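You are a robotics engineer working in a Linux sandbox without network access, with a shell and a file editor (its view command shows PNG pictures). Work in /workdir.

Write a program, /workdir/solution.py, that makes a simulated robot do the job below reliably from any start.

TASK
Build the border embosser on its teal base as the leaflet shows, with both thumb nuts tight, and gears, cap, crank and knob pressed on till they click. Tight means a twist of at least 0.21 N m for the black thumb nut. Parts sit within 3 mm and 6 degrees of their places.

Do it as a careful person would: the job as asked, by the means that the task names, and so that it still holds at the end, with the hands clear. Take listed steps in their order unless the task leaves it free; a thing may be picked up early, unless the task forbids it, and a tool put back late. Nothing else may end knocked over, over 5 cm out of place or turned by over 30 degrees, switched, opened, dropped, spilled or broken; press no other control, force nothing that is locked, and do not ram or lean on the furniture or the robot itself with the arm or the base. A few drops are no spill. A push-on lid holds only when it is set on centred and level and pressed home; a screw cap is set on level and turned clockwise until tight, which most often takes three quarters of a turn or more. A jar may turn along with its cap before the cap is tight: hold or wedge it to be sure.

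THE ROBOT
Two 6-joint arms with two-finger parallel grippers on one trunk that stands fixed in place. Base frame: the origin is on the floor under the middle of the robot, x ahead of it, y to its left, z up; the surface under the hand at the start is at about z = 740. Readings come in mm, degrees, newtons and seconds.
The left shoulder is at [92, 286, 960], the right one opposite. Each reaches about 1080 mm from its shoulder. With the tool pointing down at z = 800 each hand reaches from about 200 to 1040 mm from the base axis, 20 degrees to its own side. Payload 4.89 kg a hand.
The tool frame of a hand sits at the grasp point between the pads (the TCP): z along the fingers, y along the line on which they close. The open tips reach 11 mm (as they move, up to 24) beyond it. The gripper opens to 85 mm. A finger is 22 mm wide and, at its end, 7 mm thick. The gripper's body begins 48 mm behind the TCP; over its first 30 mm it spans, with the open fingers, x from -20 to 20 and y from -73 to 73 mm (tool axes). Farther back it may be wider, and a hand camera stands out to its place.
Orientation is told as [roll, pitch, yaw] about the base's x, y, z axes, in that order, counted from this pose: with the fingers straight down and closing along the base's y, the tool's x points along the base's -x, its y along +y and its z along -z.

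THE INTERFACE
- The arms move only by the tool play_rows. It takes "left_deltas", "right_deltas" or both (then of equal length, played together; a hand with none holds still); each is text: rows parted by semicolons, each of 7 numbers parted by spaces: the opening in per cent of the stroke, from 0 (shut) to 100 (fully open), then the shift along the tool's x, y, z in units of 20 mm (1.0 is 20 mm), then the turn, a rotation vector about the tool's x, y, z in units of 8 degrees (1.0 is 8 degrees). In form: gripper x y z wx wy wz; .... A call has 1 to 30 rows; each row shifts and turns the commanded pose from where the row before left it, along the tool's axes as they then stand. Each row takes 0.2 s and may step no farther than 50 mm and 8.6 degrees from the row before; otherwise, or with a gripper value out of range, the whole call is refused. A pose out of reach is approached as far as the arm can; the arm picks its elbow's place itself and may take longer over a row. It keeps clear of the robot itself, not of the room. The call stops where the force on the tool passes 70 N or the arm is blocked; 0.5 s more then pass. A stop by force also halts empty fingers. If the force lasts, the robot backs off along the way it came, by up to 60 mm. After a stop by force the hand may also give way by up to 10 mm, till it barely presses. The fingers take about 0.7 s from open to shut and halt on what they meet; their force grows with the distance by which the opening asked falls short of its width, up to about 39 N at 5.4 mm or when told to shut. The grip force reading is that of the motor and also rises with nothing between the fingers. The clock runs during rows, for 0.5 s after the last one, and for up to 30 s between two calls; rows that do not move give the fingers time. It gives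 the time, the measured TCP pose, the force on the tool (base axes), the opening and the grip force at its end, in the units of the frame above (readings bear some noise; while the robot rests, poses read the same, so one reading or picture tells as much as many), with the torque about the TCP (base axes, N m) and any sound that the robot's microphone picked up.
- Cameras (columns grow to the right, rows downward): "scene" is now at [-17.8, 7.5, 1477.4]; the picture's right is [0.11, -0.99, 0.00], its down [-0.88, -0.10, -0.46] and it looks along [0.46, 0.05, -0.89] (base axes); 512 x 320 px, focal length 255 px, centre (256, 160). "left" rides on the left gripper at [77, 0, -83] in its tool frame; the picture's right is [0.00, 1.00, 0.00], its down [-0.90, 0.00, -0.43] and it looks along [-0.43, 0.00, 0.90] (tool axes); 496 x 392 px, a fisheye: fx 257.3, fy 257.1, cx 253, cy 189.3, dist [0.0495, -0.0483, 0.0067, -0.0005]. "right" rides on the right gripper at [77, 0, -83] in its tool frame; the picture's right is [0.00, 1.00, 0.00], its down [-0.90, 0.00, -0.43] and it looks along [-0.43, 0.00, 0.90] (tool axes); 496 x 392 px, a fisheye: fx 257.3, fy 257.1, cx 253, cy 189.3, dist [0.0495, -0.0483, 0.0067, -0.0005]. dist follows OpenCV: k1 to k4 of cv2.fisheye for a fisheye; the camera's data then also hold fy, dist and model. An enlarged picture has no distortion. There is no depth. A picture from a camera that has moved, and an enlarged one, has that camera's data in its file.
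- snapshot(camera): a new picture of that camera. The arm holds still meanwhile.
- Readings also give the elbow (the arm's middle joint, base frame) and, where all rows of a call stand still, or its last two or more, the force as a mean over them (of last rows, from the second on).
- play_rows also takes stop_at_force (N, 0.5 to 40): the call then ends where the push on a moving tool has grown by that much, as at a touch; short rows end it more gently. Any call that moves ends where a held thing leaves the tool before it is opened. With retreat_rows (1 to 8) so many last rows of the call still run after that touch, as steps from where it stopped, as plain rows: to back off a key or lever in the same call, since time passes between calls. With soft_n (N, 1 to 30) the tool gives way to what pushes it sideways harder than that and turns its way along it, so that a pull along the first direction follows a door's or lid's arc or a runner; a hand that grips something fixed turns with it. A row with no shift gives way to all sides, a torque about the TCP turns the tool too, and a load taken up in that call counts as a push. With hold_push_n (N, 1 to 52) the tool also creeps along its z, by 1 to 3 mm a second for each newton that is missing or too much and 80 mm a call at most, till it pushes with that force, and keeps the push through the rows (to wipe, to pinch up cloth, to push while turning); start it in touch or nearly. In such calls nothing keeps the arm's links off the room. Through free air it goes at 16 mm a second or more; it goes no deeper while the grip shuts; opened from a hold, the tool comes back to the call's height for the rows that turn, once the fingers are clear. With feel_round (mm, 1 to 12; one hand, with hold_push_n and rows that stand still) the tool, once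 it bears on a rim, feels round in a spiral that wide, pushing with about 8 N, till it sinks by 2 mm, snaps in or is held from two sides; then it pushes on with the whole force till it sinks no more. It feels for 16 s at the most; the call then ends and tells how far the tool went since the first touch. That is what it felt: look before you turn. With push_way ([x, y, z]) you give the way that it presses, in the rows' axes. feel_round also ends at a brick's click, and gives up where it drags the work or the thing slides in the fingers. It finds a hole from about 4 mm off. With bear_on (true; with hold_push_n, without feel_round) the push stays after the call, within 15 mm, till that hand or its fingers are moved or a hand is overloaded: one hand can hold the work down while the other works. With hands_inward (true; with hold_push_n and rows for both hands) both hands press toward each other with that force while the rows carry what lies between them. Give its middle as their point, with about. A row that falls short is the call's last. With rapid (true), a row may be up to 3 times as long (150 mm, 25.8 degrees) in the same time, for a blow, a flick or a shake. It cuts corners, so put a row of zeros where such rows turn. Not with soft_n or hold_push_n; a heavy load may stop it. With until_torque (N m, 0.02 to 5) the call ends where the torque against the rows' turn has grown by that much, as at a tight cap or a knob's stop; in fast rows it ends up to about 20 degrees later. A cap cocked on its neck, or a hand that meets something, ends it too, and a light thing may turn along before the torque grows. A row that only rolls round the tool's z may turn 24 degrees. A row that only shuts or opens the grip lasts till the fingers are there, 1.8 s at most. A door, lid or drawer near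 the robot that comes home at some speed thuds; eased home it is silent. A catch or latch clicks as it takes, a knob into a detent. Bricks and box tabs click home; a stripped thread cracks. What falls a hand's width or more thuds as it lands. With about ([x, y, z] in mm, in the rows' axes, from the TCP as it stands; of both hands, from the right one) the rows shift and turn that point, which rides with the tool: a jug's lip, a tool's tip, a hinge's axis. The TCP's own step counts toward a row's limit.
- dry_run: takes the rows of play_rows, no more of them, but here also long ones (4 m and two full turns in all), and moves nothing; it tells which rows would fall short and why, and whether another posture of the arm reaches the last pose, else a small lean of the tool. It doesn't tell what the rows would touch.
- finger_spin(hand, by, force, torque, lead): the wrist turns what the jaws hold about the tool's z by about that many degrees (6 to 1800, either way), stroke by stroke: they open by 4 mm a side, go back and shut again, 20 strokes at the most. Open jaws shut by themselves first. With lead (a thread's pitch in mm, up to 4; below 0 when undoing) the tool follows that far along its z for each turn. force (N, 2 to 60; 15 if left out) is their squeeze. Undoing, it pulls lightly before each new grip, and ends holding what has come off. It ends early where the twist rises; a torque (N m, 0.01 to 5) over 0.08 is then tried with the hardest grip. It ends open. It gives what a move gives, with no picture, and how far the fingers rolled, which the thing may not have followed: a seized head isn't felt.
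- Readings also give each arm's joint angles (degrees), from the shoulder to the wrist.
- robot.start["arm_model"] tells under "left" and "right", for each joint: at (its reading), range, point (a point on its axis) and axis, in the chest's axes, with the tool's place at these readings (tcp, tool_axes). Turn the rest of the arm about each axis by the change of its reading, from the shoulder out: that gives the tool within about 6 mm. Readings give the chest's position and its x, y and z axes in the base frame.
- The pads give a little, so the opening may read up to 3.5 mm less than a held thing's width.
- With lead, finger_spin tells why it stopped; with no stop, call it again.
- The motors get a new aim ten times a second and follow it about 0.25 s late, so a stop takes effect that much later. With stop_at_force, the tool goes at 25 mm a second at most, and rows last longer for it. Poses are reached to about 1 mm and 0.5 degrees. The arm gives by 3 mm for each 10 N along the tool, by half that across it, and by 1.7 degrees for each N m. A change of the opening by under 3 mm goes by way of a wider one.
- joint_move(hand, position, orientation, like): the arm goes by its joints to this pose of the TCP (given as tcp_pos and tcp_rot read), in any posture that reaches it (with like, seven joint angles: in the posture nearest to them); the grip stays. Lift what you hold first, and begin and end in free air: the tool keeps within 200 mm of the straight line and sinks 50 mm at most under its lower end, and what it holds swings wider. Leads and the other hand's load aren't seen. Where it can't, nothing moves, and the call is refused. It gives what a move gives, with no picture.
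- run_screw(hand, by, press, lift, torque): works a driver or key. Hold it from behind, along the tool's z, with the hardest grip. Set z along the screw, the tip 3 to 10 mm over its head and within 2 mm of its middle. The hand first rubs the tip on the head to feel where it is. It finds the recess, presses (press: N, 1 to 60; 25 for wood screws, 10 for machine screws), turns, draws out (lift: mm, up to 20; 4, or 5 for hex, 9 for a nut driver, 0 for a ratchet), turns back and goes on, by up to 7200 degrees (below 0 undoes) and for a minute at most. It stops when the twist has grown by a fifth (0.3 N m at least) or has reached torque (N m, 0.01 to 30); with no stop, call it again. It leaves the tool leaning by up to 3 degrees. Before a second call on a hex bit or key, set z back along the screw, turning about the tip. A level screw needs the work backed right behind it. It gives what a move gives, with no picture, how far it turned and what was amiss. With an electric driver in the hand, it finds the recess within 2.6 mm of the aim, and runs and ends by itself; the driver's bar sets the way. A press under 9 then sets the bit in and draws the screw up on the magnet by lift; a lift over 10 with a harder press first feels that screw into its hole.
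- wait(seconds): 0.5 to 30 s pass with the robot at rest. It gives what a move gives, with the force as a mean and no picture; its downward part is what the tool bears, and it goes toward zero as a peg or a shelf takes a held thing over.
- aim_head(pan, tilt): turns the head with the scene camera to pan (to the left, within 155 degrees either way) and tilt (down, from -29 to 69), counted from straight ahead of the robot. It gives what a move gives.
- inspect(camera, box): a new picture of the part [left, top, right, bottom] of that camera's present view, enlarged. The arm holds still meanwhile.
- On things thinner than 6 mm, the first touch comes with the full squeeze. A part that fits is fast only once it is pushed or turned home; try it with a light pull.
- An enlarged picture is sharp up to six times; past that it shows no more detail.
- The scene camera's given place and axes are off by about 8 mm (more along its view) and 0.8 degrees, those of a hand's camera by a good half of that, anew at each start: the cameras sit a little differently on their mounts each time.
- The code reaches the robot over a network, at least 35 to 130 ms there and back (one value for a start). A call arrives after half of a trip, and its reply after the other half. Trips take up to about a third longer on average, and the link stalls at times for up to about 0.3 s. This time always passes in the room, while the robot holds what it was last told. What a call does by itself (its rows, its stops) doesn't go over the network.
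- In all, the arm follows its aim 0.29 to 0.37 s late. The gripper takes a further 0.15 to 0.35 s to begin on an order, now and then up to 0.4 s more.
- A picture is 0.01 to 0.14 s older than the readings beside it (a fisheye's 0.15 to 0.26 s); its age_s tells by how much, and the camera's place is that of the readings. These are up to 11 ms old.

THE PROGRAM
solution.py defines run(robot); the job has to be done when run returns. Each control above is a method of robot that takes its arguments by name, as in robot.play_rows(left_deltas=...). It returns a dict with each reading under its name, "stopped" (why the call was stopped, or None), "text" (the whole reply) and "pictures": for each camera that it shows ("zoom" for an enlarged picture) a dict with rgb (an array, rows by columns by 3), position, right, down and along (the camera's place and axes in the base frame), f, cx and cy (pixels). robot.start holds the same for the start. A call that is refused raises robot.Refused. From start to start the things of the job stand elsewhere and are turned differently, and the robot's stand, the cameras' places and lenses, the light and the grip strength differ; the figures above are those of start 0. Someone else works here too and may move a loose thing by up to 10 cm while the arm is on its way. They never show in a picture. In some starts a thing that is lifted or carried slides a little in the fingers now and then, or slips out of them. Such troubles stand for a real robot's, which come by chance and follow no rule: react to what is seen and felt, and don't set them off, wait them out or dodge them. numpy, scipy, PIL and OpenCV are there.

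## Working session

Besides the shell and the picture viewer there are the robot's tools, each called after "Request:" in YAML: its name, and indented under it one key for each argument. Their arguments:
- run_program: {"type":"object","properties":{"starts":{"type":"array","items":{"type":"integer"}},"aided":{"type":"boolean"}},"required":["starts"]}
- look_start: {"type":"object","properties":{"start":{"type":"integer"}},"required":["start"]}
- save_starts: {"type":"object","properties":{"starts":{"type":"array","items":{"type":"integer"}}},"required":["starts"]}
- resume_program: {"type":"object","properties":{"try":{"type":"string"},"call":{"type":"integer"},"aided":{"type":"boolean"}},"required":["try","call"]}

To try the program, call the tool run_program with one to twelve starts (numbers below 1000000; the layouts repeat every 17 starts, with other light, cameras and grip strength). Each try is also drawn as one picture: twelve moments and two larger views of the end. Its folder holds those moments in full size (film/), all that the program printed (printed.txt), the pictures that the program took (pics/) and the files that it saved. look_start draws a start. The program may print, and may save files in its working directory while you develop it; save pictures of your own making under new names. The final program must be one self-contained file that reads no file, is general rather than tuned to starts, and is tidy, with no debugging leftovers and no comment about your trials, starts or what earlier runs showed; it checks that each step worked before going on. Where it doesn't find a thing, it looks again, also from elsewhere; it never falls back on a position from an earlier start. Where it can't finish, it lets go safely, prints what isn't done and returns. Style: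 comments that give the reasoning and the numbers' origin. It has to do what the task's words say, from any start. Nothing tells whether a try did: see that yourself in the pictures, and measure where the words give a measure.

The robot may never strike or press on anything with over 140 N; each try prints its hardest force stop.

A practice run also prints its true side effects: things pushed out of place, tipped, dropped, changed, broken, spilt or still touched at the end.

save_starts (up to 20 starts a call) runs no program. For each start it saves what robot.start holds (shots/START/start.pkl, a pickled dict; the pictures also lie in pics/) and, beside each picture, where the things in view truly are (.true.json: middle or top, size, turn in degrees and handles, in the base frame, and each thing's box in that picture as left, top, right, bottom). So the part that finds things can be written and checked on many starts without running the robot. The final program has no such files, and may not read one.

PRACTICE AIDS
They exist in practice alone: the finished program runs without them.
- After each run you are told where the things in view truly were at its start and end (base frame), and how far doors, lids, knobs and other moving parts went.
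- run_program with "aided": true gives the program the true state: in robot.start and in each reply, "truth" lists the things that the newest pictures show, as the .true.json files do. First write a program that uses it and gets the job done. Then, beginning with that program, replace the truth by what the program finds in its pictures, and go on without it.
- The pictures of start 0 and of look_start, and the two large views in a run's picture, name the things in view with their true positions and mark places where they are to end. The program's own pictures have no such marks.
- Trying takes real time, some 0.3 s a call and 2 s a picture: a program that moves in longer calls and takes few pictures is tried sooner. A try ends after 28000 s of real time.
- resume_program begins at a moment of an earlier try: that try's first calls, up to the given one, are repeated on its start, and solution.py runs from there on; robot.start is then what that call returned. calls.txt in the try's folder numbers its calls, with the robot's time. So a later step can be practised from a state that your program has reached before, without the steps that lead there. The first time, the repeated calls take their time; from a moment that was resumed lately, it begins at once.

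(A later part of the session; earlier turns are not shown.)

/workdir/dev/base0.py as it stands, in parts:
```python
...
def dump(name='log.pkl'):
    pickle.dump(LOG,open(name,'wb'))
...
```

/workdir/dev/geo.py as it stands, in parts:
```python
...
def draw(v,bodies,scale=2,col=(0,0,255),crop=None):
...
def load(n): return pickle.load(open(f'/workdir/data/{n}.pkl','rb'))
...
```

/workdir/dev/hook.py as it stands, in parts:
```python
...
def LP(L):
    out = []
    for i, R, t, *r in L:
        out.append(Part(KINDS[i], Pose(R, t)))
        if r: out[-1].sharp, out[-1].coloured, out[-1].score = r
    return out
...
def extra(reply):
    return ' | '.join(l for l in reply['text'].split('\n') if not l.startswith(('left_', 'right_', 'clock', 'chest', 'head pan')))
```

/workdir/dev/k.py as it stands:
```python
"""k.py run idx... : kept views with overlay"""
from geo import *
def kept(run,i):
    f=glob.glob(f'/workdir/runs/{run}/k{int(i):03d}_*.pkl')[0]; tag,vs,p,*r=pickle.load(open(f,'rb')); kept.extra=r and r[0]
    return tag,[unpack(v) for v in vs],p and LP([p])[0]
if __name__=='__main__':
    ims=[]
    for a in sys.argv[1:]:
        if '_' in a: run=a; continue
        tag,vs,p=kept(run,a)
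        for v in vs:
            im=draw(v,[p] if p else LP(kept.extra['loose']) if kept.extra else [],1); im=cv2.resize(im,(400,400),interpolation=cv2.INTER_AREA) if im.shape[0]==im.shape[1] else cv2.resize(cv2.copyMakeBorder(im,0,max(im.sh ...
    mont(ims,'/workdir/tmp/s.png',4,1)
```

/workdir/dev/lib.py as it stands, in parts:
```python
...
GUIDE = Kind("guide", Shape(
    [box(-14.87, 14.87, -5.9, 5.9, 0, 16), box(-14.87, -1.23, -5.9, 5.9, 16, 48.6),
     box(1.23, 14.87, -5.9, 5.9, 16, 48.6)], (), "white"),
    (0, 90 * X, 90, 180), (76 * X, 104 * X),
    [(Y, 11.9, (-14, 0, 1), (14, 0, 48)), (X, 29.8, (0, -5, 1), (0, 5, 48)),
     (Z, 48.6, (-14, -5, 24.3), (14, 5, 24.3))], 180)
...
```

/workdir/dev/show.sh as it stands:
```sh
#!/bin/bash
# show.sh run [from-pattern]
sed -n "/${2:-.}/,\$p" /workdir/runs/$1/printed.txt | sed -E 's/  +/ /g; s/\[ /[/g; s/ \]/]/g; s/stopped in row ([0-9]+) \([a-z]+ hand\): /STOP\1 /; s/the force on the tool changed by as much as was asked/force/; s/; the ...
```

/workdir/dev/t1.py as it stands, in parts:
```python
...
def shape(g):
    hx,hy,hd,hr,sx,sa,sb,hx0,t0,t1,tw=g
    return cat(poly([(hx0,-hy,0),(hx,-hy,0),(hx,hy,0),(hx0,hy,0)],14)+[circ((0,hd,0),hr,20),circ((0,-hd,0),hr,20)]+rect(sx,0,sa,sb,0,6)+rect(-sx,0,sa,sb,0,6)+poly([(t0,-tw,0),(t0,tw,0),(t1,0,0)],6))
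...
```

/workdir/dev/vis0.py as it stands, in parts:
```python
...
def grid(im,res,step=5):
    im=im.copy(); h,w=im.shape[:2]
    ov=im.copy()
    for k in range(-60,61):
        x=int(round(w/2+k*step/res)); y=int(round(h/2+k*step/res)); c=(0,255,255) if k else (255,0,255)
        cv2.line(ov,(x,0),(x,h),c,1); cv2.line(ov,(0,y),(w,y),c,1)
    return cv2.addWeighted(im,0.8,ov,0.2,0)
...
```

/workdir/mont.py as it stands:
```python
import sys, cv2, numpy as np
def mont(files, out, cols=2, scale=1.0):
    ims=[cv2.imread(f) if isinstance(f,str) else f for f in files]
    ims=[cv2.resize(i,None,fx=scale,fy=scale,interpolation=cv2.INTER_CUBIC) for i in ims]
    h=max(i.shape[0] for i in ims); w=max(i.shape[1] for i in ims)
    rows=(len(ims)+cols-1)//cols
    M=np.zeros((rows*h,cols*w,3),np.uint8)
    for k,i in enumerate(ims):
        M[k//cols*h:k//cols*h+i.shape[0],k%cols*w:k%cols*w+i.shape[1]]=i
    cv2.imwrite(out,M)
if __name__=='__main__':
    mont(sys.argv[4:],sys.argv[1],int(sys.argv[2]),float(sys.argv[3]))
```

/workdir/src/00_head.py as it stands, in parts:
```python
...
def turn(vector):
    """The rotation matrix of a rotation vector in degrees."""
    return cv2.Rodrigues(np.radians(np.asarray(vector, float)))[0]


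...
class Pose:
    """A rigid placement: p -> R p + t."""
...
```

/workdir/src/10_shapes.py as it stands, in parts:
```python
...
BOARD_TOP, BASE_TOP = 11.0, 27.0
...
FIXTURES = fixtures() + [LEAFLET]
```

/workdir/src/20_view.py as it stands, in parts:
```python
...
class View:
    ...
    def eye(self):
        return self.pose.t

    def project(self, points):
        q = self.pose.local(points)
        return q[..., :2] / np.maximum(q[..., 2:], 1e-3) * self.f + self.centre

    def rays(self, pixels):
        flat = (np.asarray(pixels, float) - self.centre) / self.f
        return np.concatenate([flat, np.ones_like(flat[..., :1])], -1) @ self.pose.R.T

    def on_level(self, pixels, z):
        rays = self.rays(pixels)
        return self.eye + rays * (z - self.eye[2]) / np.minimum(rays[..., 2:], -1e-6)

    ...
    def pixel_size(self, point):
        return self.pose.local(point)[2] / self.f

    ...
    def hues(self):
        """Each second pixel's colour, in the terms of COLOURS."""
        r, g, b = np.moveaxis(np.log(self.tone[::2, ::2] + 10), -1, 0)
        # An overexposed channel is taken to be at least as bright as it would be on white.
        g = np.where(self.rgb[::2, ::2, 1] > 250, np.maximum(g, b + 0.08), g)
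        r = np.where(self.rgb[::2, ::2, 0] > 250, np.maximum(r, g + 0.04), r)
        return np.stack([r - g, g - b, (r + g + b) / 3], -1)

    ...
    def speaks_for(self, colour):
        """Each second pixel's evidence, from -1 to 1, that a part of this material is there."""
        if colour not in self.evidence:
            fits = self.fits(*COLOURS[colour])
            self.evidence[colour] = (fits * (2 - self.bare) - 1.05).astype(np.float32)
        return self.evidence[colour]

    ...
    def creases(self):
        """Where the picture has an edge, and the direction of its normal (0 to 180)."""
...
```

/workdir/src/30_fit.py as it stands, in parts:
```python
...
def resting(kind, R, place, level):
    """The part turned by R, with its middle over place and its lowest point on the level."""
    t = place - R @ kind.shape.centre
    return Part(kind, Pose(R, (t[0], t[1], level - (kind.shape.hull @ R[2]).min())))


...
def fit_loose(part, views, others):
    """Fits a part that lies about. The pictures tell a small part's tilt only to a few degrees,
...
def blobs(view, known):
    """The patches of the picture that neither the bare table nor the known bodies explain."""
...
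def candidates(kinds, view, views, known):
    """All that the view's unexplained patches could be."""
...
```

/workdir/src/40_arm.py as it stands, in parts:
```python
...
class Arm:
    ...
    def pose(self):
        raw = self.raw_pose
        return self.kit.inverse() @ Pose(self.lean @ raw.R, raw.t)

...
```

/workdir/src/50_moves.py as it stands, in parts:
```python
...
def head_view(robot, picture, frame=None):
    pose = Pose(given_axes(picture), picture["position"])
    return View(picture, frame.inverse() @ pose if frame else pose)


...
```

View /workdir/tmp/s.png

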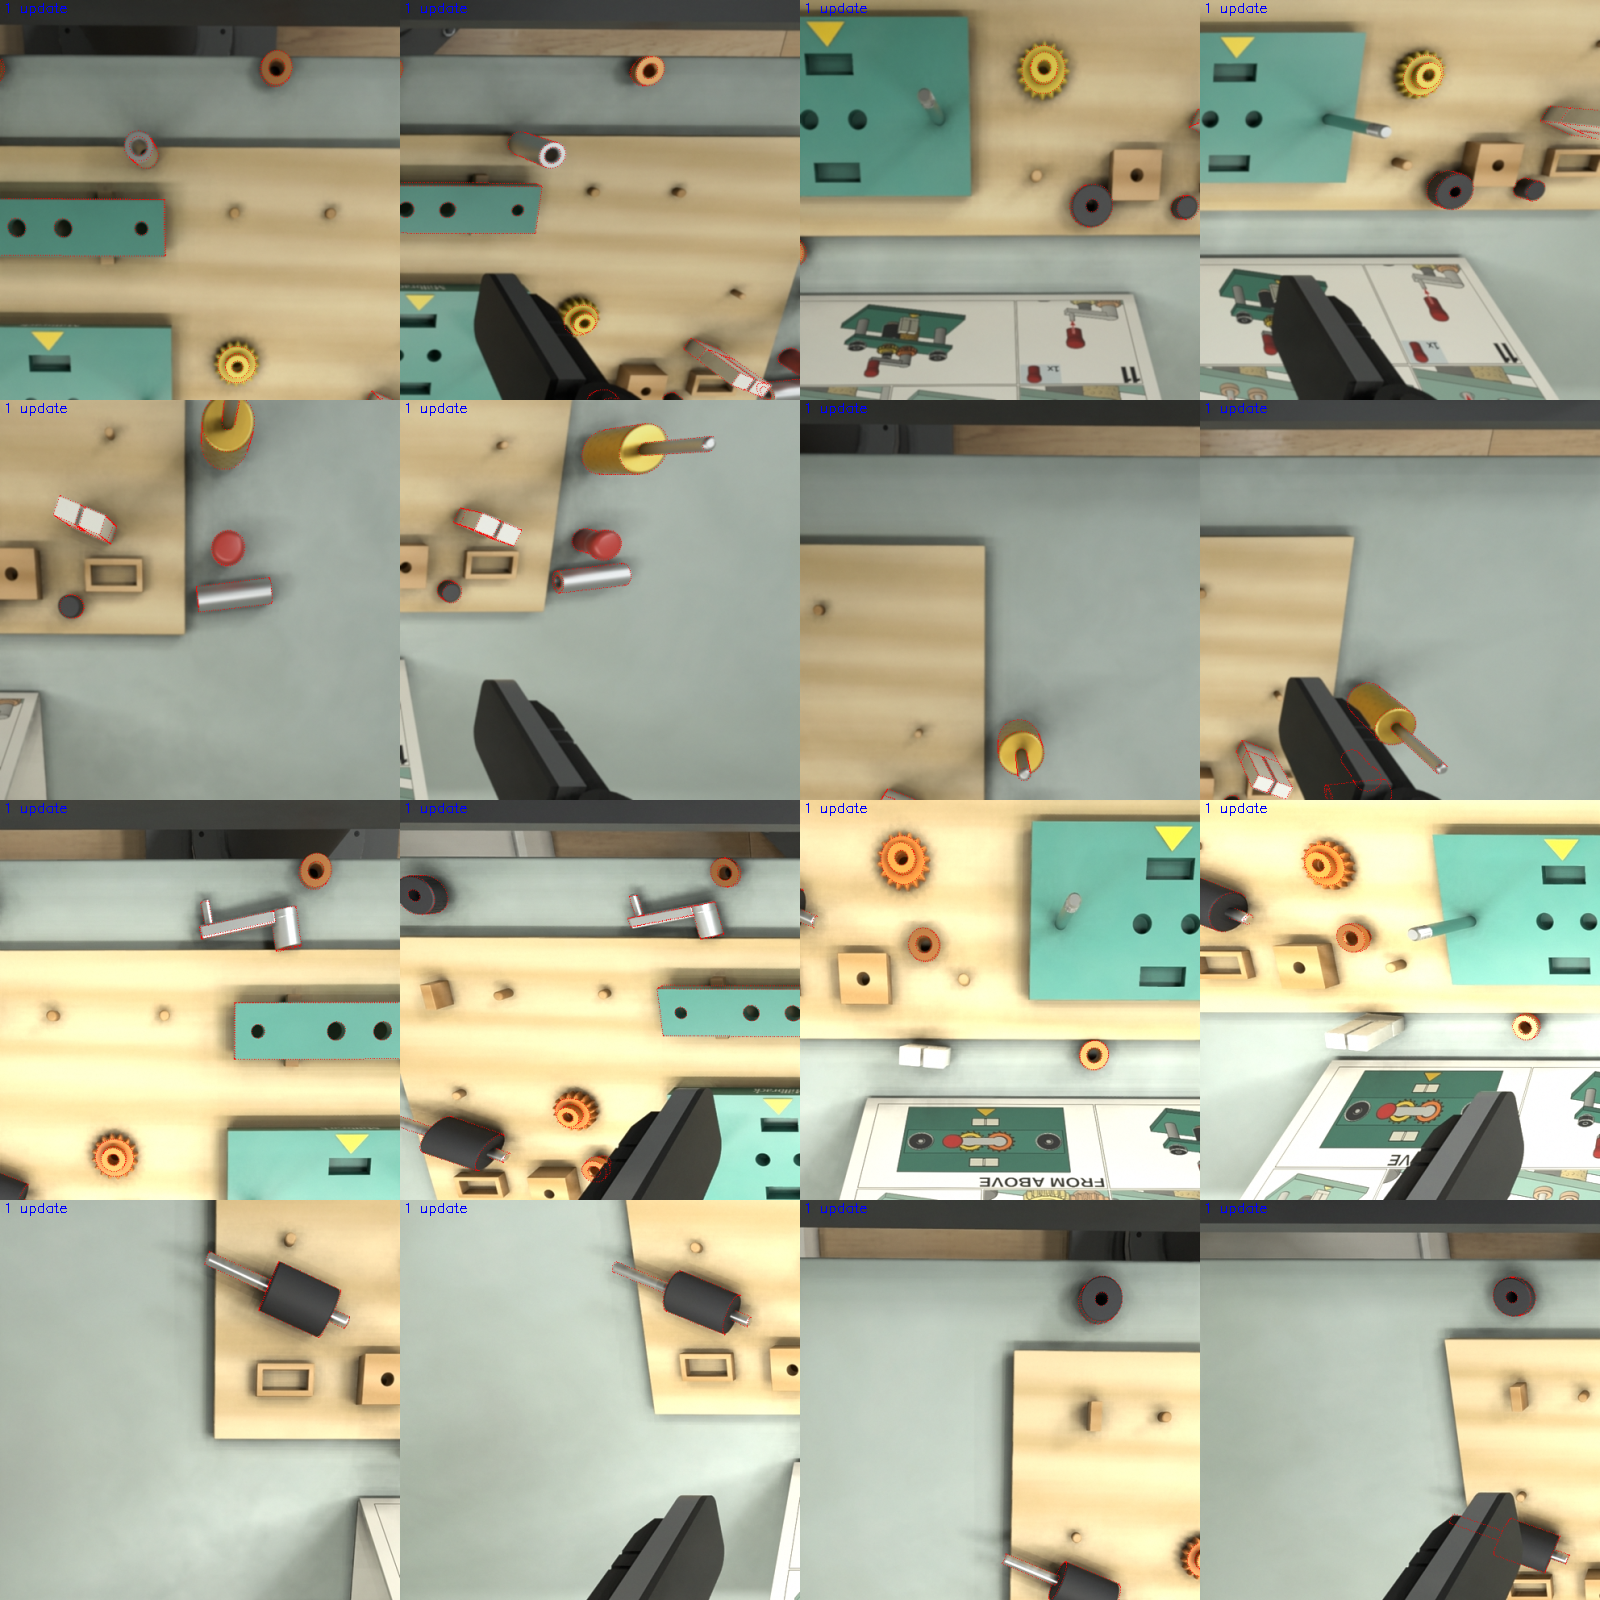

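```bash
cd /workdir/dev && export OMP_NUM_THREADS=1 && cat > t40.py <<'EOF'
from k import *
tag,vs,_=kept('019_start73',1); known=LP(kept.extra['loose'])
v=vs[10]; print(v.gain, vs[0].gain)
for patch in blobs(v,known):
    px=v.grid(2)[patch]; spot=v.on_level(px.mean(0),BOARD_TOP); size=2*v.pixel_size(spot)
    print(spot, patch.sum(), (v.speaks_for('white')[patch]>.3).sum()*size**2, np.median(v.hues[patch],0))
for p in sorted(candidates([GUIDE],v,vs,known),key=lambda p:-p.score)[:6]: print(p.centre,p.pose.tilt,p.score,p.sharp,p.coloured,p.distinct)
best=None
for yaw in range(0,180,10):
    p=fit_loose(resting(GUIDE,turn(yaw*Z),np.array([86,-162,0.]),0),vs[10:12],FIXTURES+known)
    if not best or p.score>best.score: best=p
p=best; print('true',p.centre,p.pose.tilt,p.score,p.sharp,p.coloured,p.distinct)
ims=[draw(w,[p],3,crop=(p.centre,200)) for w in vs[10:12]]
for w in vs[10:12]:
    e=cv2.resize(((w.speaks_for('white')+1.05)*127).clip(0,255).astype(np.uint8),None,fx=2,fy=2,interpolation=0); e=np.dstack([e]*3); e[w.creases[0][:e.shape[0],:e.shape[1]]]=(0,0,255) if e.shape[:2]==w.creases[0].shape else 0
    c=w.project(p.centre).astype(int); ims.append(cv2.resize(e[c[1]-66:c[1]+67,c[0]-66:c[0]+67],(400,400),interpolation=0))
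mont(ims,'/workdir/tmp/s.png',4,1)
EOF
python t40.py
```

```text
[0.77 0.7  0.71] [1.11 1.06 1.07]
[-55.75   5.38  11.  ] 277 0.0 [0.08 0.85 4.94]
[-13.87 -59.86  11.  ] 195 108.09450726857875 [-0.08  0.11  4.79]
[  18.99 -207.07   11.  ] 433 0.0 [0.26 0.37 4.99]
[  47.17 -210.28   11.  ] 307 0.0 [0.28 0.39 5.  ]
true [  86.33 -162.05   24.36] 0.028393771573722505 118.54470444934944 0.7397009789723059 0.9117647058823529 0.24705882352941178
```

View /workdir/tmp/s.png

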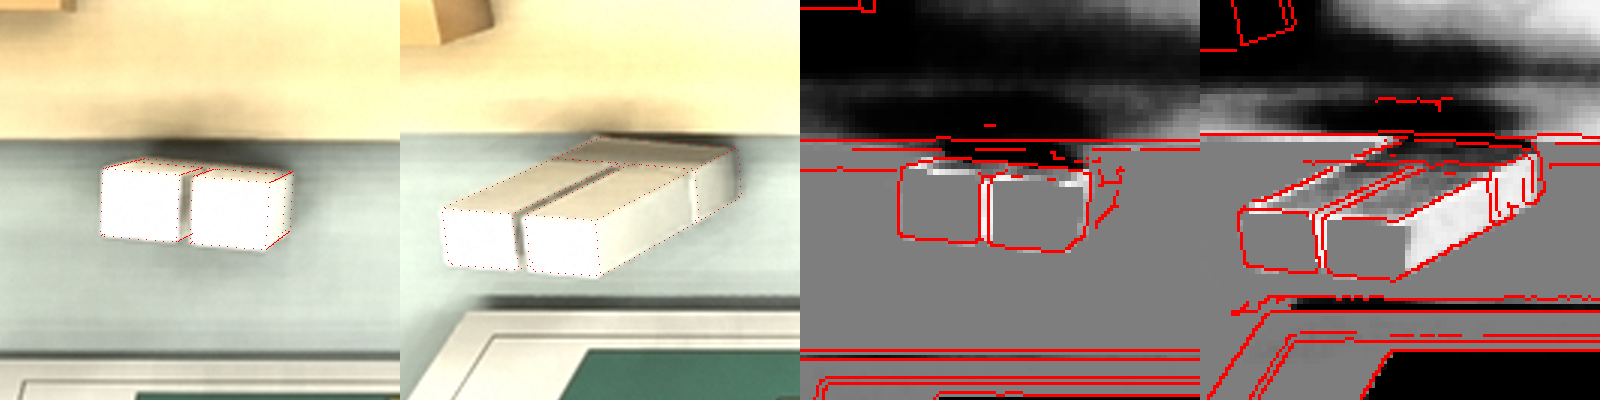

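```bash
cd /workdir && cp solution.py tmp/solution_019.py && cat > solution.py <<'EOF'
import cv2, pickle, numpy as np
def run(robot):
    out=[]
    for pan,tilt in ((0,10),(50,10),(-50,10),(0,-25)):
        robot.aim_head(pan=pan,tilt=tilt)
        out.append(robot.snapshot(camera='scene')['pictures']['scene'])
    pickle.dump(out,open('room.pkl','wb'))
    cv2.imwrite('room.png',np.vstack([np.hstack([o['rgb'] for o in out[:2]]),np.hstack([o['rgb'] for o in out[2:]])])[...,::-1])
EOF
```

```text
(no output)
```

Request:
run_program:
  starts: [73,65]

```text
start 73: the program ran to its end; ended at 7 s after 8 calls; force stops 0; side effects: none; picture: runs/020_start73/film.png
truly, at the start (base frame, mm): bronze bush middle [193.0, -52.0, 747.0], turned 119.0 degrees; bronze bush middle [513.0, -62.0, 747.0], turned 131.0 degrees; bronze bush middle [193.0, 141.0, 747.0], turned -175.0 degrees; bronze bush middle [440.0, -181.0, 758.0], turned 12.0 degrees; brass pattern roller middle [379.0, 326.0, 795.0], turned -84.0 degrees; black pressure roller middle [407.0, -299.0, 766.0], turned -22.0 degrees; white strip guide middle [430.0, 237.0, 775.0], turned -112.0 degrees; spacer tube middle [474.0, 335.0, 749.0], turned 7.0 degrees; white strip guide middle [513.0, -182.0, 764.0], turned 85.0 degrees; spacer tube middle [248.0, 53.0, 777.0], turned 12.0 degrees; teal bridge plate middle [297.0, -20.0, 764.0], turned -90.0 degrees; black thumb nut middle [482.0, 153.0, 760.0], turned 170.0 degrees; black thumb nut middle [210.0, -282.0, 749.0], turned -127.0 degrees; orange gear middle [388.0, -194.0, 759.0], turned -151.0 degrees; yellow gear middle [396.0, 119.0, 759.0], turned -159.0 degrees; black spindle cap middle [483.0, 220.0, 757.0],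 turned -105.0 degrees
truly, at the end (base frame, mm): bronze bush middle [193.0, -52.0, 747.0], turned 119.0 degrees; bronze bush middle [513.0, -62.0, 747.0], turned 131.0 degrees; bronze bush middle [193.0, 141.0, 747.0], turned -175.0 degrees; bronze bush middle [440.0, -181.0, 758.0], turned 12.0 degrees; brass pattern roller middle [379.0, 326.0, 795.0], turned -84.0 degrees; black pressure roller middle [407.0, -299.0, 766.0], turned -22.0 degrees; white strip guide middle [430.0, 237.0, 775.0], turned -112.0 degrees; spacer tube middle [474.0, 335.0, 749.0], turned 7.0 degrees; white strip guide middle [513.0, -182.0, 764.0], turned 85.0 degrees; spacer tube middle [248.0, 53.0, 777.0], turned 12.0 degrees; teal bridge plate middle [297.0, -20.0, 764.0], turned -90.0 degrees; black thumb nut middle [482.0, 153.0, 760.0], turned 170.0 degrees; black thumb nut middle [210.0, -282.0, 749.0], turned -127.0 degrees; orange gear middle [388.0, -194.0, 759.0], turned -151.0 degrees; yellow gear middle [396.0, 119.0, 759.0], turned -159.0 degrees; black spindle cap middle [483.0, 220.0, 757.0], turned -105.0 degrees

start 65: the program ran to its end; ended at 8 s after 8 calls; force stops 0; side effects: none; picture: runs/020_start65/film.png
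truly, at the start (base frame, mm): bronze bush middle [312.0, -37.0, 747.0], turned -167.0 degrees; bronze bush middle [344.0, 36.0, 758.0], turned 40.0 degrees; bronze bush middle [610.0, 324.0, 747.0], turned 56.0 degrees; bronze bush middle [312.0, -130.0, 747.0], turned 12.0 degrees; brass pattern roller middle [308.0, 137.0, 795.0], turned 169.0 degrees; black pressure roller middle [502.0, -238.0, 802.0], turned -170.0 degrees; white strip guide middle [456.0, 288.0, 775.0], turned 115.0 degrees; spacer tube middle [404.0, 287.0, 777.0], turned -64.0 degrees; white strip guide middle [621.0, -190.0, 764.0], turned -100.0 degrees; spacer tube middle [614.0, -259.0, 766.0], turned 167.0 degrees; teal bridge plate middle [397.0, -20.0, 764.0], turned -90.0 degrees; black thumb nut middle [315.0, 286.0, 749.0], turned 30.0 degrees; black thumb nut middle [530.0, -176.0, 760.0], turned 136.0 degrees; orange gear middle [613.0, -124.0, 755.0], turned -164.0 degrees; yellow gear middle [480.0, 342.0, 748.0], turned 132.0 degrees; black spindle cap middle [426.0, 173.0, 757.0], turned -116.0 degrees
truly, at the end (base frame, mm): bronze bush middle [312.0, -37.0, 747.0], turned -167.0 degrees; bronze bush middle [344.0, 36.0, 758.0], turned 40.0 degrees; bronze bush middle [610.0, 324.0, 747.0], turned 56.0 degrees; bronze bush middle [312.0, -130.0, 747.0], turned 12.0 degrees; brass pattern roller middle [308.0, 137.0, 795.0], turned 169.0 degrees; black pressure roller middle [502.0, -238.0, 802.0], turned -170.0 degrees; white strip guide middle [456.0, 288.0, 775.0], turned 115.0 degrees; spacer tube middle [404.0, 287.0, 777.0], turned -64.0 degrees; white strip guide middle [621.0, -190.0, 764.0], turned -100.0 degrees; spacer tube middle [614.0, -259.0, 766.0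], turned 167.0 degrees; teal bridge plate middle [397.0, -20.0, 764.0], turned -90.0 degrees; black thumb nut middle [315.0, 286.0, 749.0], turned 30.0 degrees; black thumb nut middle [530.0, -176.0, 760.0], turned 136.0 degrees; orange gear middle [613.0, -124.0, 755.0], turned -164.0 degrees; yellow gear middle [480.0, 342.0, 748.0], turned 132.0 degrees; black spindle cap middle [426.0, 173.0, 757.0], turned -116.0 degrees
```

```bash
cd /workdir && cp tmp/solution_019.py solution.py && python -c "
import cv2,numpy as np
cv2.imwrite('tmp/s.png',np.vstack([cv2.imread(f'runs/020_start{n}/room.png') for n in (73,65)]))"
```

```text
(no output)
```

View /workdir/tmp/s.png

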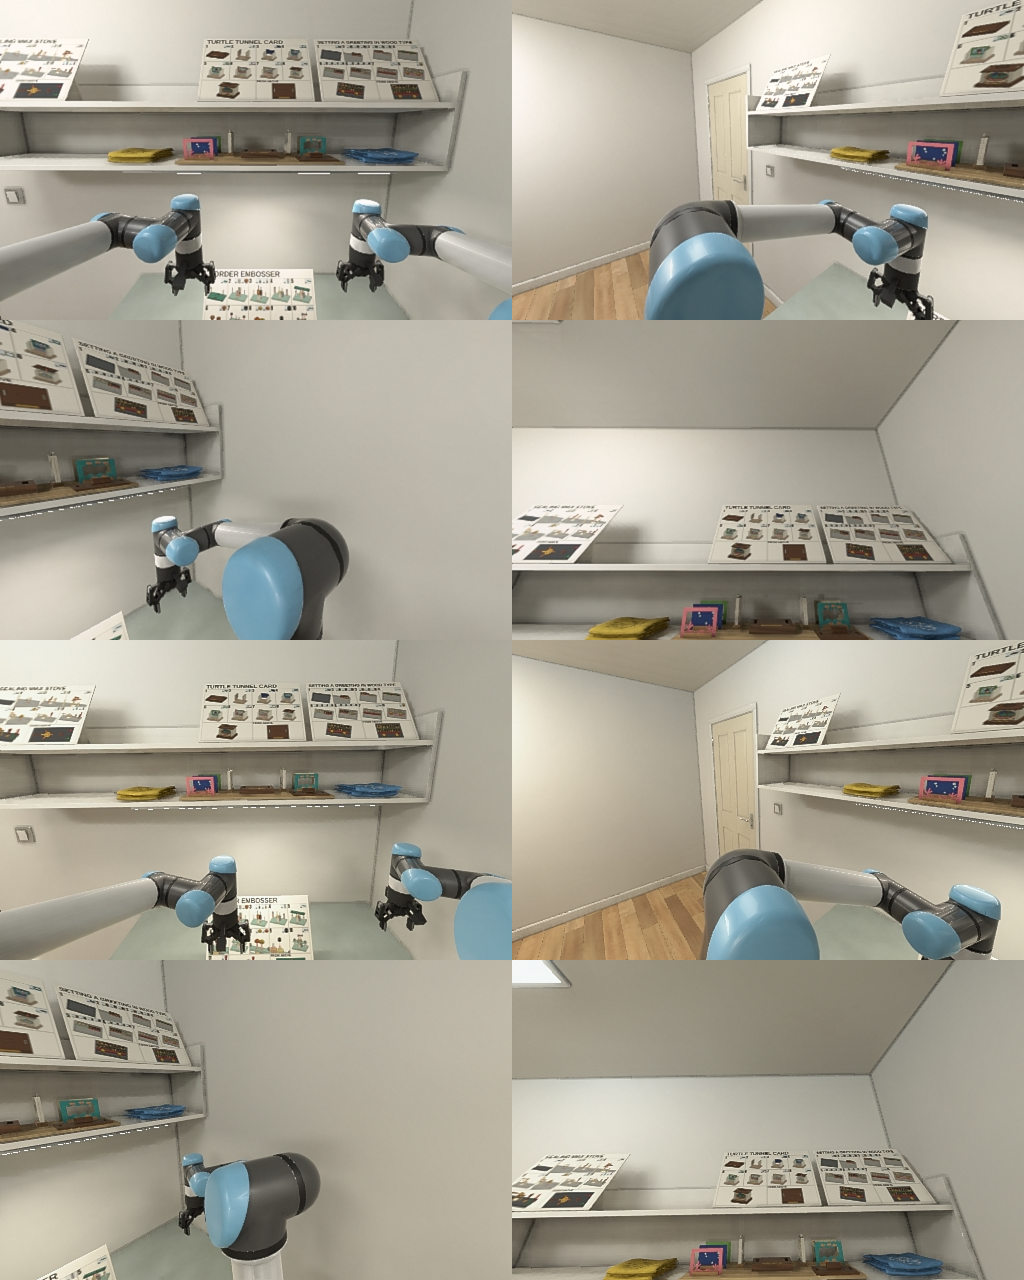

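```bash
cd /workdir/dev && cat > t41.py <<'EOF'
from geo import *
A=[]
for n,kx,px in ((73,427,[(447,170),(452,108)]),(65,527,[(428,164),(433,105)])):
    P=pickle.load(open(f'/workdir/runs/020_start{n}/room.pkl','rb'))
    v=head_view(None,P[0],Pose(None,(kx,-20,740))); print(v.eye)
    for p in px:
        r=v.rays(np.array(p,float)); 
        for y in (-660,-640): print(n,p,v.eye+r*(y-v.eye[1])/r[1])
EOF
python t41.py
```

```text
[-407.1   20.   821.5]
73 (447, 170) [ 289.5  -660.    661.31]
73 (447, 170) [ 269.01 -640.    666.02]
73 (452, 108) [ 309.45 -660.    877.23]
73 (452, 108) [ 288.38 -640.    875.59]
[-509.7   19.8  822.1]
65 (428, 164) [ 280.56 -660.    665.74]
65 (428, 164) [ 257.31 -640.    670.34]
65 (433, 105) [ 297.67 -660.    892.88]
65 (433, 105) [ 273.92 -640.    890.8 ]
```

```bash
cd /workdir && dev/show.sh 019_start65 "step 15" 200 | head -70
```

```text
 1531 k107 === step 15 cap after call 520
 1539 k108 examined cap [-101.08 193.32 17.01] 0 [('cap', array([0.03, -0.28, 0.05]), 0, 0.91, 0.85)]
 1540 k108 plan left True 15.8 0 3.5 5 2.19
 1543 k108 hover [-0.26 -0.1 -0.] 0.95
 1547 k109 gripped 15.8 15.3 31.5 [-0.39 -0.08 0.32] [0.2 0.7 -0.2]
 1550 k109 in hand [-0.1 -0.22 -0.04] 0.07 0.96 0.9 15.3
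 1556 k110 in hand [-0.58 -0.12 -0.38] 0.05 0.9 0.97 15.3
 1559 k111 gate 8.5 [-0.34 0.11 0.17] [0.5 0.5 -0.5]
 1562 k111 down 4.5 [-0.14 -0.09 4.67] [0.1 0.4 1.8] None
 1567 k111 down -2.5 [-0.24 0.01 -0.93] [0.9 0.5 1.8] None
 1570 k111 in hand [-0.35 -0.05 -0.31] 0.06 0.94 0.87 15.3
 1570 k112 seated? [-0.11 -0.23 -0.62] 0.42
 1576 k112 pressed 9 False
 1579 k112 ['heard: snap']
 1579 k112 pressed 13 True
 1584 k112 in seat [-0.67 -0.51 -0.76] 0.48 0.98
 1584 k113 === step 16 crank after call 545
 1600 k114 examined crank [10.89 -325.42 18.77] 7 [('crank', array([0.56, -0.25, -1.25]), 4, 0.67, 0.99)]
 1601 k114 plan right True 17.7 0 8.36 5 2.51
 1603 k114 hover [0.1 -0.32 -0.02] 0.73
 1608 k115 gripped 17.7 17.7 31.7 [0.06 0. 0.37] [0.4 0. 0.2]
 1612 k115 in hand [-0.38 0.09 0.07] -0.04 0.8 0.97 17.7
 1623 k116 in hand [0.18 0.34 -0.06] -0.04 0.8 0.97 17.7
 1626 k117 gate 19.0 [-0.33 0.48 0.34] [-0.4 0.6 -1.]
 1628 k117 down 15.0 [-0.03 0.88 15.04] [0.5 0.2 -0.2] None
 1630 k117 down 9 [-0.13 0.58 8.74] [-0.2 -1. -0.3] None
 1637 k117 down -2.5 [-0.03 0.58 -1.06] [-0.8 -0.5 3.6] None
 1640 k117 in hand [0.16 0.26 -0.17] -0.08 0.82 0.97 17.7
 1640 k118 seated? [-0.09 0.32 -0.85] 0.19
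 1649 k118 pressed 9 False
 1653 k118 pressed 13 False
 1657 k118 pressed 17 False
 1673 k118 pressed on top 15 False
 1676 k118 pressed on top 25 False
 1680 k118 pressed on top 35 False
 1686 k118 ['heard: pop']
 1690 k118 in seat [0.12 0.03 12.62] 0.82 0.51
 1696 k119 in seat [-0.65 -0.08 7.85] 1.19 0.35
crank: the crank has left the grip
 1708 k120 look round [0.47 18.23 167.03]
 1731 k122 examined crank [86.51 93.63 11.09] 85 [('crank', array([-2.08, -0.44, 7.57]), 90, 0.58, 0.97)]
 1733 k122 plan left False 67.4 60 5.52 5 6.03
 1739 k122 hover [0.72 -0.02 0.03] 0.37
 1741 k123 short [0.21 -2.17 -2.35] STOP5 force
crank: the fingers did not get down to the crank
 1742 k123 look round [91.88 132.65 101.4]
 1762 k125 examined crank [85.38 92.16 15.21] 94 [('crank', array([0.63, -0.1 , -0.52]), 95, 0.72, 0.96)]
 1765 k125 plan left False 25 90 -11.33 5 6.26
 1768 k125 hover [-1.19 0.03 0.06] 0.7
 1777 k126 gripped 25 0.0 24.0 [-0.32 0.45 -0.93] [0.2 0.1 0.9]
crank: the fingers missed the crank
 1784 k126 look round [112.61 84.62 110.9]
 1802 k128 examined crank [82.17 79.81 15.32] 90 [('crank', array([0.4 , -0. , -1.08]), 91, 0.72, 0.96)]
crank: the fingers have no room round the crank
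 1805 k128 look round [82.23 -40.14 149.5]
 1830 k130 examined crank [82.24 79.65 15.25] 93 [('crank', array([-0.24, -0.12, 0.01]), 95, 0.71, 0.96)]
crank: the fingers have no room round the crank
 1833 k130 look round [82.23 -42.74 151.6]
 1852 k132 examined crank [82.29 79.79 14.15] 94 [('crank', array([0.25, 0.09, 0.06]), 91, 0.7, 0.96)]
crank: the fingers have no room round the crank
 1855 k132 look round [83.33 -42.04 150.]
 1878 k134 examined crank [82.31 79.86 15.4] 93 [('crank', array([0.21, 0.3 , -1.55]), 91, 0.68, 0.97)]
crank: the fingers have no room round the crank
Stopped: the crank could not be put in.
Not done: crank, knob.
```

```bash
cd /workdir/dev && export OMP_NUM_THREADS=1 && python k.py 019_start65 117 118 119 120 121; ls ../runs/019_start65 | grep -v pkl; sed -n '555,585p' ../runs/019_start65/calls.txt | cut -c1-260
```

```text
calls.txt
film.png
printed.txt
solution.py
555 1329.7 s play_rows
556 1331.0 s play_rows
557 1331.9 s play_rows
558 1333.8 s play_rows
559 1333.9 s inspect
560 1342.0 s play_rows
561 1343.1 s play_rows
562 1343.2 s inspect
563 1346.3 s play_rows
564 1347.4 s play_rows
565 1349.7 s play_rows
566 1350.8 s play_rows
567 1353.5 s play_rows
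568 1353.6 s inspect
569 1356.3 s play_rows
570 1357.7 s play_rows
571 1359.0 s play_rows
572 1361.2 s play_rows
573 1362.1 s play_rows
574 1363.6 s play_rows
575 1365.1 s play_rows
576 1366.0 s play_rows
577 1367.4 s play_rows
578 1368.7 s play_rows
579 1370.1 s play_rows
580 1371.4 s play_rows
581 1373.6 s play_rows
582 1376.2 s play_rows
583 1376.3 s inspect
584 1378.2 s play_rows
585 1378.3 s inspect
```

View /workdir/tmp/s.png

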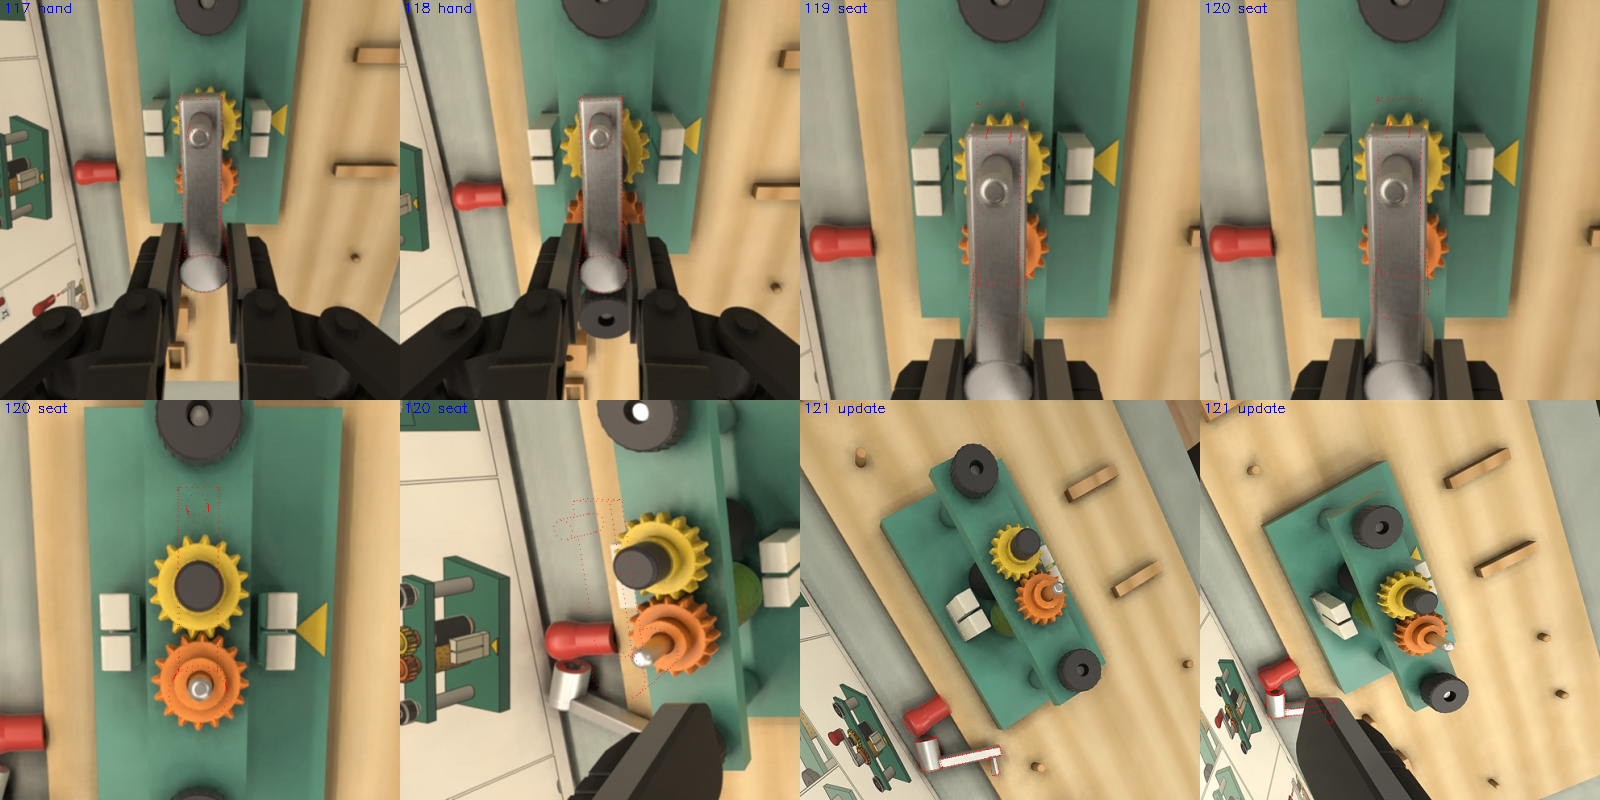

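```bash
cd /workdir && dev/show.sh 019_start54 "step 1 " 190 | head -75
```

```text
 321 k7 === step 1 right bush in the base after call 88
 330 k8 examined bush [72.09 261.1 18.46] 0 [('bush', array([0.32, -0.02, 0.08]), 0, 0.94, 0.9)]
 332 k8 plan left True 20.8 0 9.5 5 2.61
 334 k8 hover [-0.43 0.04 -0.02] 0.96
 339 k9 gripped 20.8 20.0 21.4 [0.95 0.27 -0.47] [0.6 0.1 0.4]
 342 k9 in hand [-0.15 0.43 -0.1] 0.03 0.94 0.86 20.0
 346 k10 ['heard: thud']
right bush in the base: the left hand did not get there: STOP15 the held thing left the tool (rebased)
 346 k10 look round [-0.29 -18.6 96.62]
 370 k12 examined bush [-126.55 -295.17 18.52] 0 [('bush', array([0.12, 0.06, -0.04]), 0, 0.86, 0.84)]
 377 k12 plan right False 20.8 0 8.5 5 1.83
 381 k12 hover [0.08 -0.06 0.03] 0.92
 386 k13 gripped 20.8 0.1 16.7 [1.29 0.24 0.06] [0. -0.2 -0.2]
right bush in the base: the fingers missed the bush
 388 k13 look round [-128.26 -293.09 113.18]
 407 k15 examined bush [-71.23 -213.91 19.] 11 [('bush', array([-0.91, -1.01, -0.55]), 0, 0.87, 0.88)]
 412 k15 plan right False 20.8 15 7.7 5 2.02
 417 k15 hover [0.17 -0.09 0.01] 0.99
 423 k16 gripped 20.8 20.6 21.5 [1.39 -0.04 -0.78] [0.4 -0.1 0.7]
 427 k16 in hand [-0.06 -0.06 -0.02] -0.08 0.94 0.72 20.6
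 427 k17 aside [9.96 -380. 2.] 0.0
 432 k17 in hand [0.1 -0.25 0.1] -0.01 0.96 0.86 20.6
 437 k18 set down [-0.26 -0.03 -2.33]
 455 k19 examined bush [9.71 -379.84 7.16] 0 [('bush', array([-0.3 , -0.25, 0.37]), 0, 0.9, 0.91)]
 461 k19 plan right False 20.8 0 8.5 5 1.67
 465 k19 hover [-0.03 0.43 -0.] 0.98
 471 k20 gripped 20.8 20.9 22.0 [-0.22 0.48 0.17] [0.1 -0.6 -0.1]
 475 k20 in hand [-0.2 -0.1 -0.21] 0.03 0.96 0.98 20.9
 475 k21 aside [9.96 -380. 2.] 0.0
 479 k21 in hand [0.19 -0.09 0.13] 0.02 0.97 0.99 20.9
 483 k22 set down [0.56 0.29 -1.9]
 498 k23 examined bush [10.38 -379.69 7.6] 0 [('bush', array([-0.2 , 0.22, -0.1]), 0, 0.9, 0.91)]
 503 k23 plan right False 20.8 0 8.5 5 1.66
 507 k23 hover [0.29 0. 0.] 0.97
 512 k24 gripped 20.8 20.3 21.6 [-0.06 -0.34 -0.15] [0.2 0. 0.6]
 515 k24 in hand [0.13 -0.39 0.02] 0.04 0.96 0.98 20.3
 515 k25 aside [9.96 -380. 2.] 0.0
 521 k25 in hand [0.01 -0. -0.04] 0.03 0.97 0.97 20.3
 524 k26 set down [0.48 -0.41 -2.26]
 539 k27 examined bush [10.6 -380.44 7.24] 0 [('bush', array([-0.08, -0.41, 0.31]), 0, 0.88, 0.91)]
 542 k27 plan right False 20.8 0 8.5 5 1.67
 546 k27 hover [-0.13 0.09 -0.] 0.98
 549 k28 gripped 20.8 21.1 21.8 [0.57 0.4 -0.82] [0.1 0. -0.4]
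 553 k28 in hand [-0.31 -0.3 -0.26] 0.0 0.96 0.98 21.1
 553 k29 aside [9.96 -380. 2.] 0.0
 556 k29 in hand [0.2 -0.17 0.13] -0.01 0.96 0.97 21.1
 559 k30 set down [-0.48 -0.21 -2.03]
 575 k31 examined bush [9.46 -380.29 7.47] 0 [('bush', array([-0.09, -0.21, 0.06]), 0, 0.9, 0.91)]
 583 k31 plan right False 20.8 0 8.5 5 1.67
 587 k31 hover [-0.12 0.08 -0.01] 0.97
 594 k32 gripped 20.8 20.5 22.2 [0.53 -0.11 -0.04] [-0.6 -0.1 0.1]
 599 k32 in hand [0.16 -0.26 0.06] 0.02 0.97 0.98 20.5
 599 k33 aside [9.96 -380. 2.] 0.0
 603 k33 in hand [-0.01 -0.01 0.03] 0.03 0.97 0.97 20.5
 608 k34 set down [0.76 -0.21 -1.78]
 623 k35 examined bush [10.75 -380.2 7.72] 0 [('bush', array([-0.06, -0.01, -0.16]), 0, 0.86, 0.91)]
 626 k35 plan right False 20.8 0 8.5 5 1.67
 631 k35 hover [0.08 0.1 0.] 0.98
 638 k36 gripped 20.8 20.7 21.2 [-0.12 0.23 -0.28] [0.2 -0.1 0.1]
 643 k36 in hand [-0.19 0.04 -0.24] -0.01 0.96 0.98 20.7
 644 k37 aside [9.96 -380. 2.] 0.0
 648 k37 in hand [0.12 -0.23 0.02] -0.02 0.96 0.97 20.7
 653 k38 set down [0.08 1.19 -1.71]
 670 k39 examined bush [10.02 -378.84 7.79] 0 [('bush', array([-0.16, 0.09, -0.23]), 0, 0.84, 0.92)]
 673 k39 plan right False 20.8 0 8.5 5 1.67
 678 k39 hover [-0.03 -0.02 -0.] 0.97
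 684 k40 gripped 20.8 20.6 21.7 [0.36 -0.16 0.3] [0.2 0.1 0.]
 687 k40 in hand [0.04 -0.21 -0.02] 0.06 0.97 0.97 20.6
 688 k41 aside [9.96 -380. 2.] 0.0
 691 k41 in hand [0.26 -0.16 0.09] 0.03 0.97 0.95 20.6
 695 k42 set down [0.06 0.29 -2.12]
 709 k43 examined bush [9.99 -379.69 7.38] 0 [('bush', array([0.03, 0.04, 0.19]), 0, 0.87, 0.91)]
 712 k43 plan right False 20.8 0 8.5 5 1.67
 717 k43 hover [-0.28 -0.08 -0.03] 0.98
 721 k44 gripped 20.8 20.9 21.6 [-0.49 1.12 -0.51] [0.3 0.3 -0.2]
```

```bash
cd /workdir && dev/show.sh 019_start67 "step 16" 190 | head -60
```

```text
 1612 k105 === step 16 crank after call 517
 1630 k106 examined crank [-142.16 -239.02 18.68] 90 [('crank', array([0.89, 0.38, -0.06]), 90, 0.7, 0.99)]
 1633 k106 plan right False 17.7 90 -19.84 5 2.26
 1638 k106 hover [-0.1 -0.02 -0.05] 0.59
 1645 k107 gripped 17.7 17.1 24.8 [-0.54 -0.26 -0.19] [0.2 -1. 3.5]
crank: the crank has left the grip
 1648 k107 look round [-113.18 -230.23 57.85]
 1667 k109 examined crank [-139.87 -237.82 18.7] 90 [('crank', array([0.26, 0.22, 0.94]), 85, 0.73, 0.99)]
 1670 k109 plan right False 17.7 90 -19.84 5 2.18
 1673 k109 hover [-0.15 0.12 0.04] 0.73
 1683 k110 gripped 17.7 16.6 24.6 [0.04 0.19 -1.07] [-0.4 0.1 3.9]
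crank: the crank has left the grip
 1685 k110 look round [-110.28 -229.83 58.35]
 1701 k112 examined crank [-140.41 -236.58 18.58] 90 [('crank', array([0.73, 0.87, 0.03]), 90, 0.69, 0.99)]
 1704 k112 plan right False 17.7 90 -19.84 5 2.19
 1708 k112 hover [-0.07 -0.31 -0.03] 0.61
 1715 k113 gripped 17.7 16.8 25.2 [-0.48 -0.55 -0.54] [-0.7 -0.6 2.7]
crank: the crank has left the grip
 1721 k113 look round [-110.88 -232.43 57.45]
 1737 k115 examined crank [-138.88 -236.7 18.61] 90 [('crank', array([0.67, 0.62, -0.03]), 90, 0.69, 0.99)]
 1740 k115 plan right False 17.7 90 -19.84 5 2.16
 1744 k115 hover [-0. -0.21 -0.05] 0.6
 1750 k116 gripped 17.7 16.6 24.7 [-0.96 -0.24 -0.82] [-0.4 0.3 2.8]
crank: the crank has left the grip
 1755 k116 look round [-108.98 -232.63 56.05]
 1772 k118 examined crank [-138.25 -237.55 18.61] 90 [('crank', array([0.6 , 0.76, 0.06]), 90, 0.69, 0.99)]
 1775 k118 plan right False 17.7 90 -19.84 5 2.15
 1779 k118 hover [-0.19 -0.41 -0.06] 0.59
 1788 k119 gripped 17.7 16.0 25.1 [-0.7 -1.32 -1.48] [0.1 0.7 1.9]
crank: the crank has left the grip
 1793 k119 look round [-107.18 -234.72 58.85]
 1811 k121 examined crank [-136.04 -242.65 18.6] 90 [('crank', array([-0.21, 0.44, 0.04]), 90, 0.68, 0.99)]
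 1814 k121 plan right False 25 90 -11.33 5 2.3
 1818 k121 hover [-0.04 -0.04 0.01] 0.78
 1827 k122 gripped 25 25.2 24.7 [-0.26 0.45 0.39] [0.5 0.8 0.9]
 1832 k122 in hand [-0.41 0.36 -0.08] 0.23 0.82 0.98 25.2
 1832 k123 aside [-130.5 -355.18 10.97] 90.0
 1839 k123 in hand [-0.09 0.52 -0.03] 0.22 0.88 0.98 25.2
 1844 k124 set down [0.06 0.96 -2.36]
 1853 k125 examined crank [-109.79 -379.03 7.36] 90 [('crank', array([-0.81, -0.2 , 0.29]), 90, 0.66, 0.99)]
 1854 k125 plan right False 67.4 45 12.1 5 4.91
 1857 k125 hover [0.57 -0.02 0.02] 0.66
 1861 k126 gripped 67.4 66.9 24.4 [0.2 0.03 -0.21] [0.7 -0.7 0.]
 1865 k126 in hand SLID [-1.58 0.17 5.99] 13.15 0.72 0.99 66.9
 1865 k127 aside [-10.5 -355.18 10.97] 90.0
 1868 k127 in hand [-0.33 0.13 -0.38] 0.09 0.71 0.94 66.9
 1873 k128 set down [-0.42 -0.91 -4.15]
 1881 k129 examined crank [9.58 -380.9 5.52] 90 [('crank', array([-0.14, -1.08, 2.14]), 90, 0.7, 0.99)]
 1882 k129 plan right False 67.4 45 12.1 5 4.93
 1885 k129 hover [0.56 -0.22 0.04] 0.69
 1889 k130 gripped 67.4 66.8 24.2 [0.12 0.12 0.01] [-0.8 0.2 0.1]
 1892 k130 in hand [1.16 -0.58 0.63] 5.29 0.76 0.96 66.8
 1892 k131 aside [-37.58 -441.52 2.] 0.0
 1899 k131 in hand [0.22 0.43 0.1] -0.22 0.75 0.96 66.8
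 1903 k132 set down [-0.27 0.2 -3.]
 1910 k133 examined crank [-50.28 -419.73 19.47] 0 [('crank', array([-3.21, 3.63, -5.72]), 20, 0.65, 0.99)]
 1910 k133 plan right True 17.7 0 7.36 5 2.35
 1912 k133 hover [0.6 0.04 -0.1] 0.78
 1915 k134 gripped 17.7 17.4 25.0 [0.52 -0.55 -0.17] [-0.5 -0.7 -1.1]
 1919 k134 in hand [0. -0.21 -0.18] 0.18 0.74 0.94 17.4
```

```bash
cd /workdir/dev && export OMP_NUM_THREADS=1 && python k.py 019_start54 11 019_start67 106 107 123 127 131
```

```text
(no output)
```

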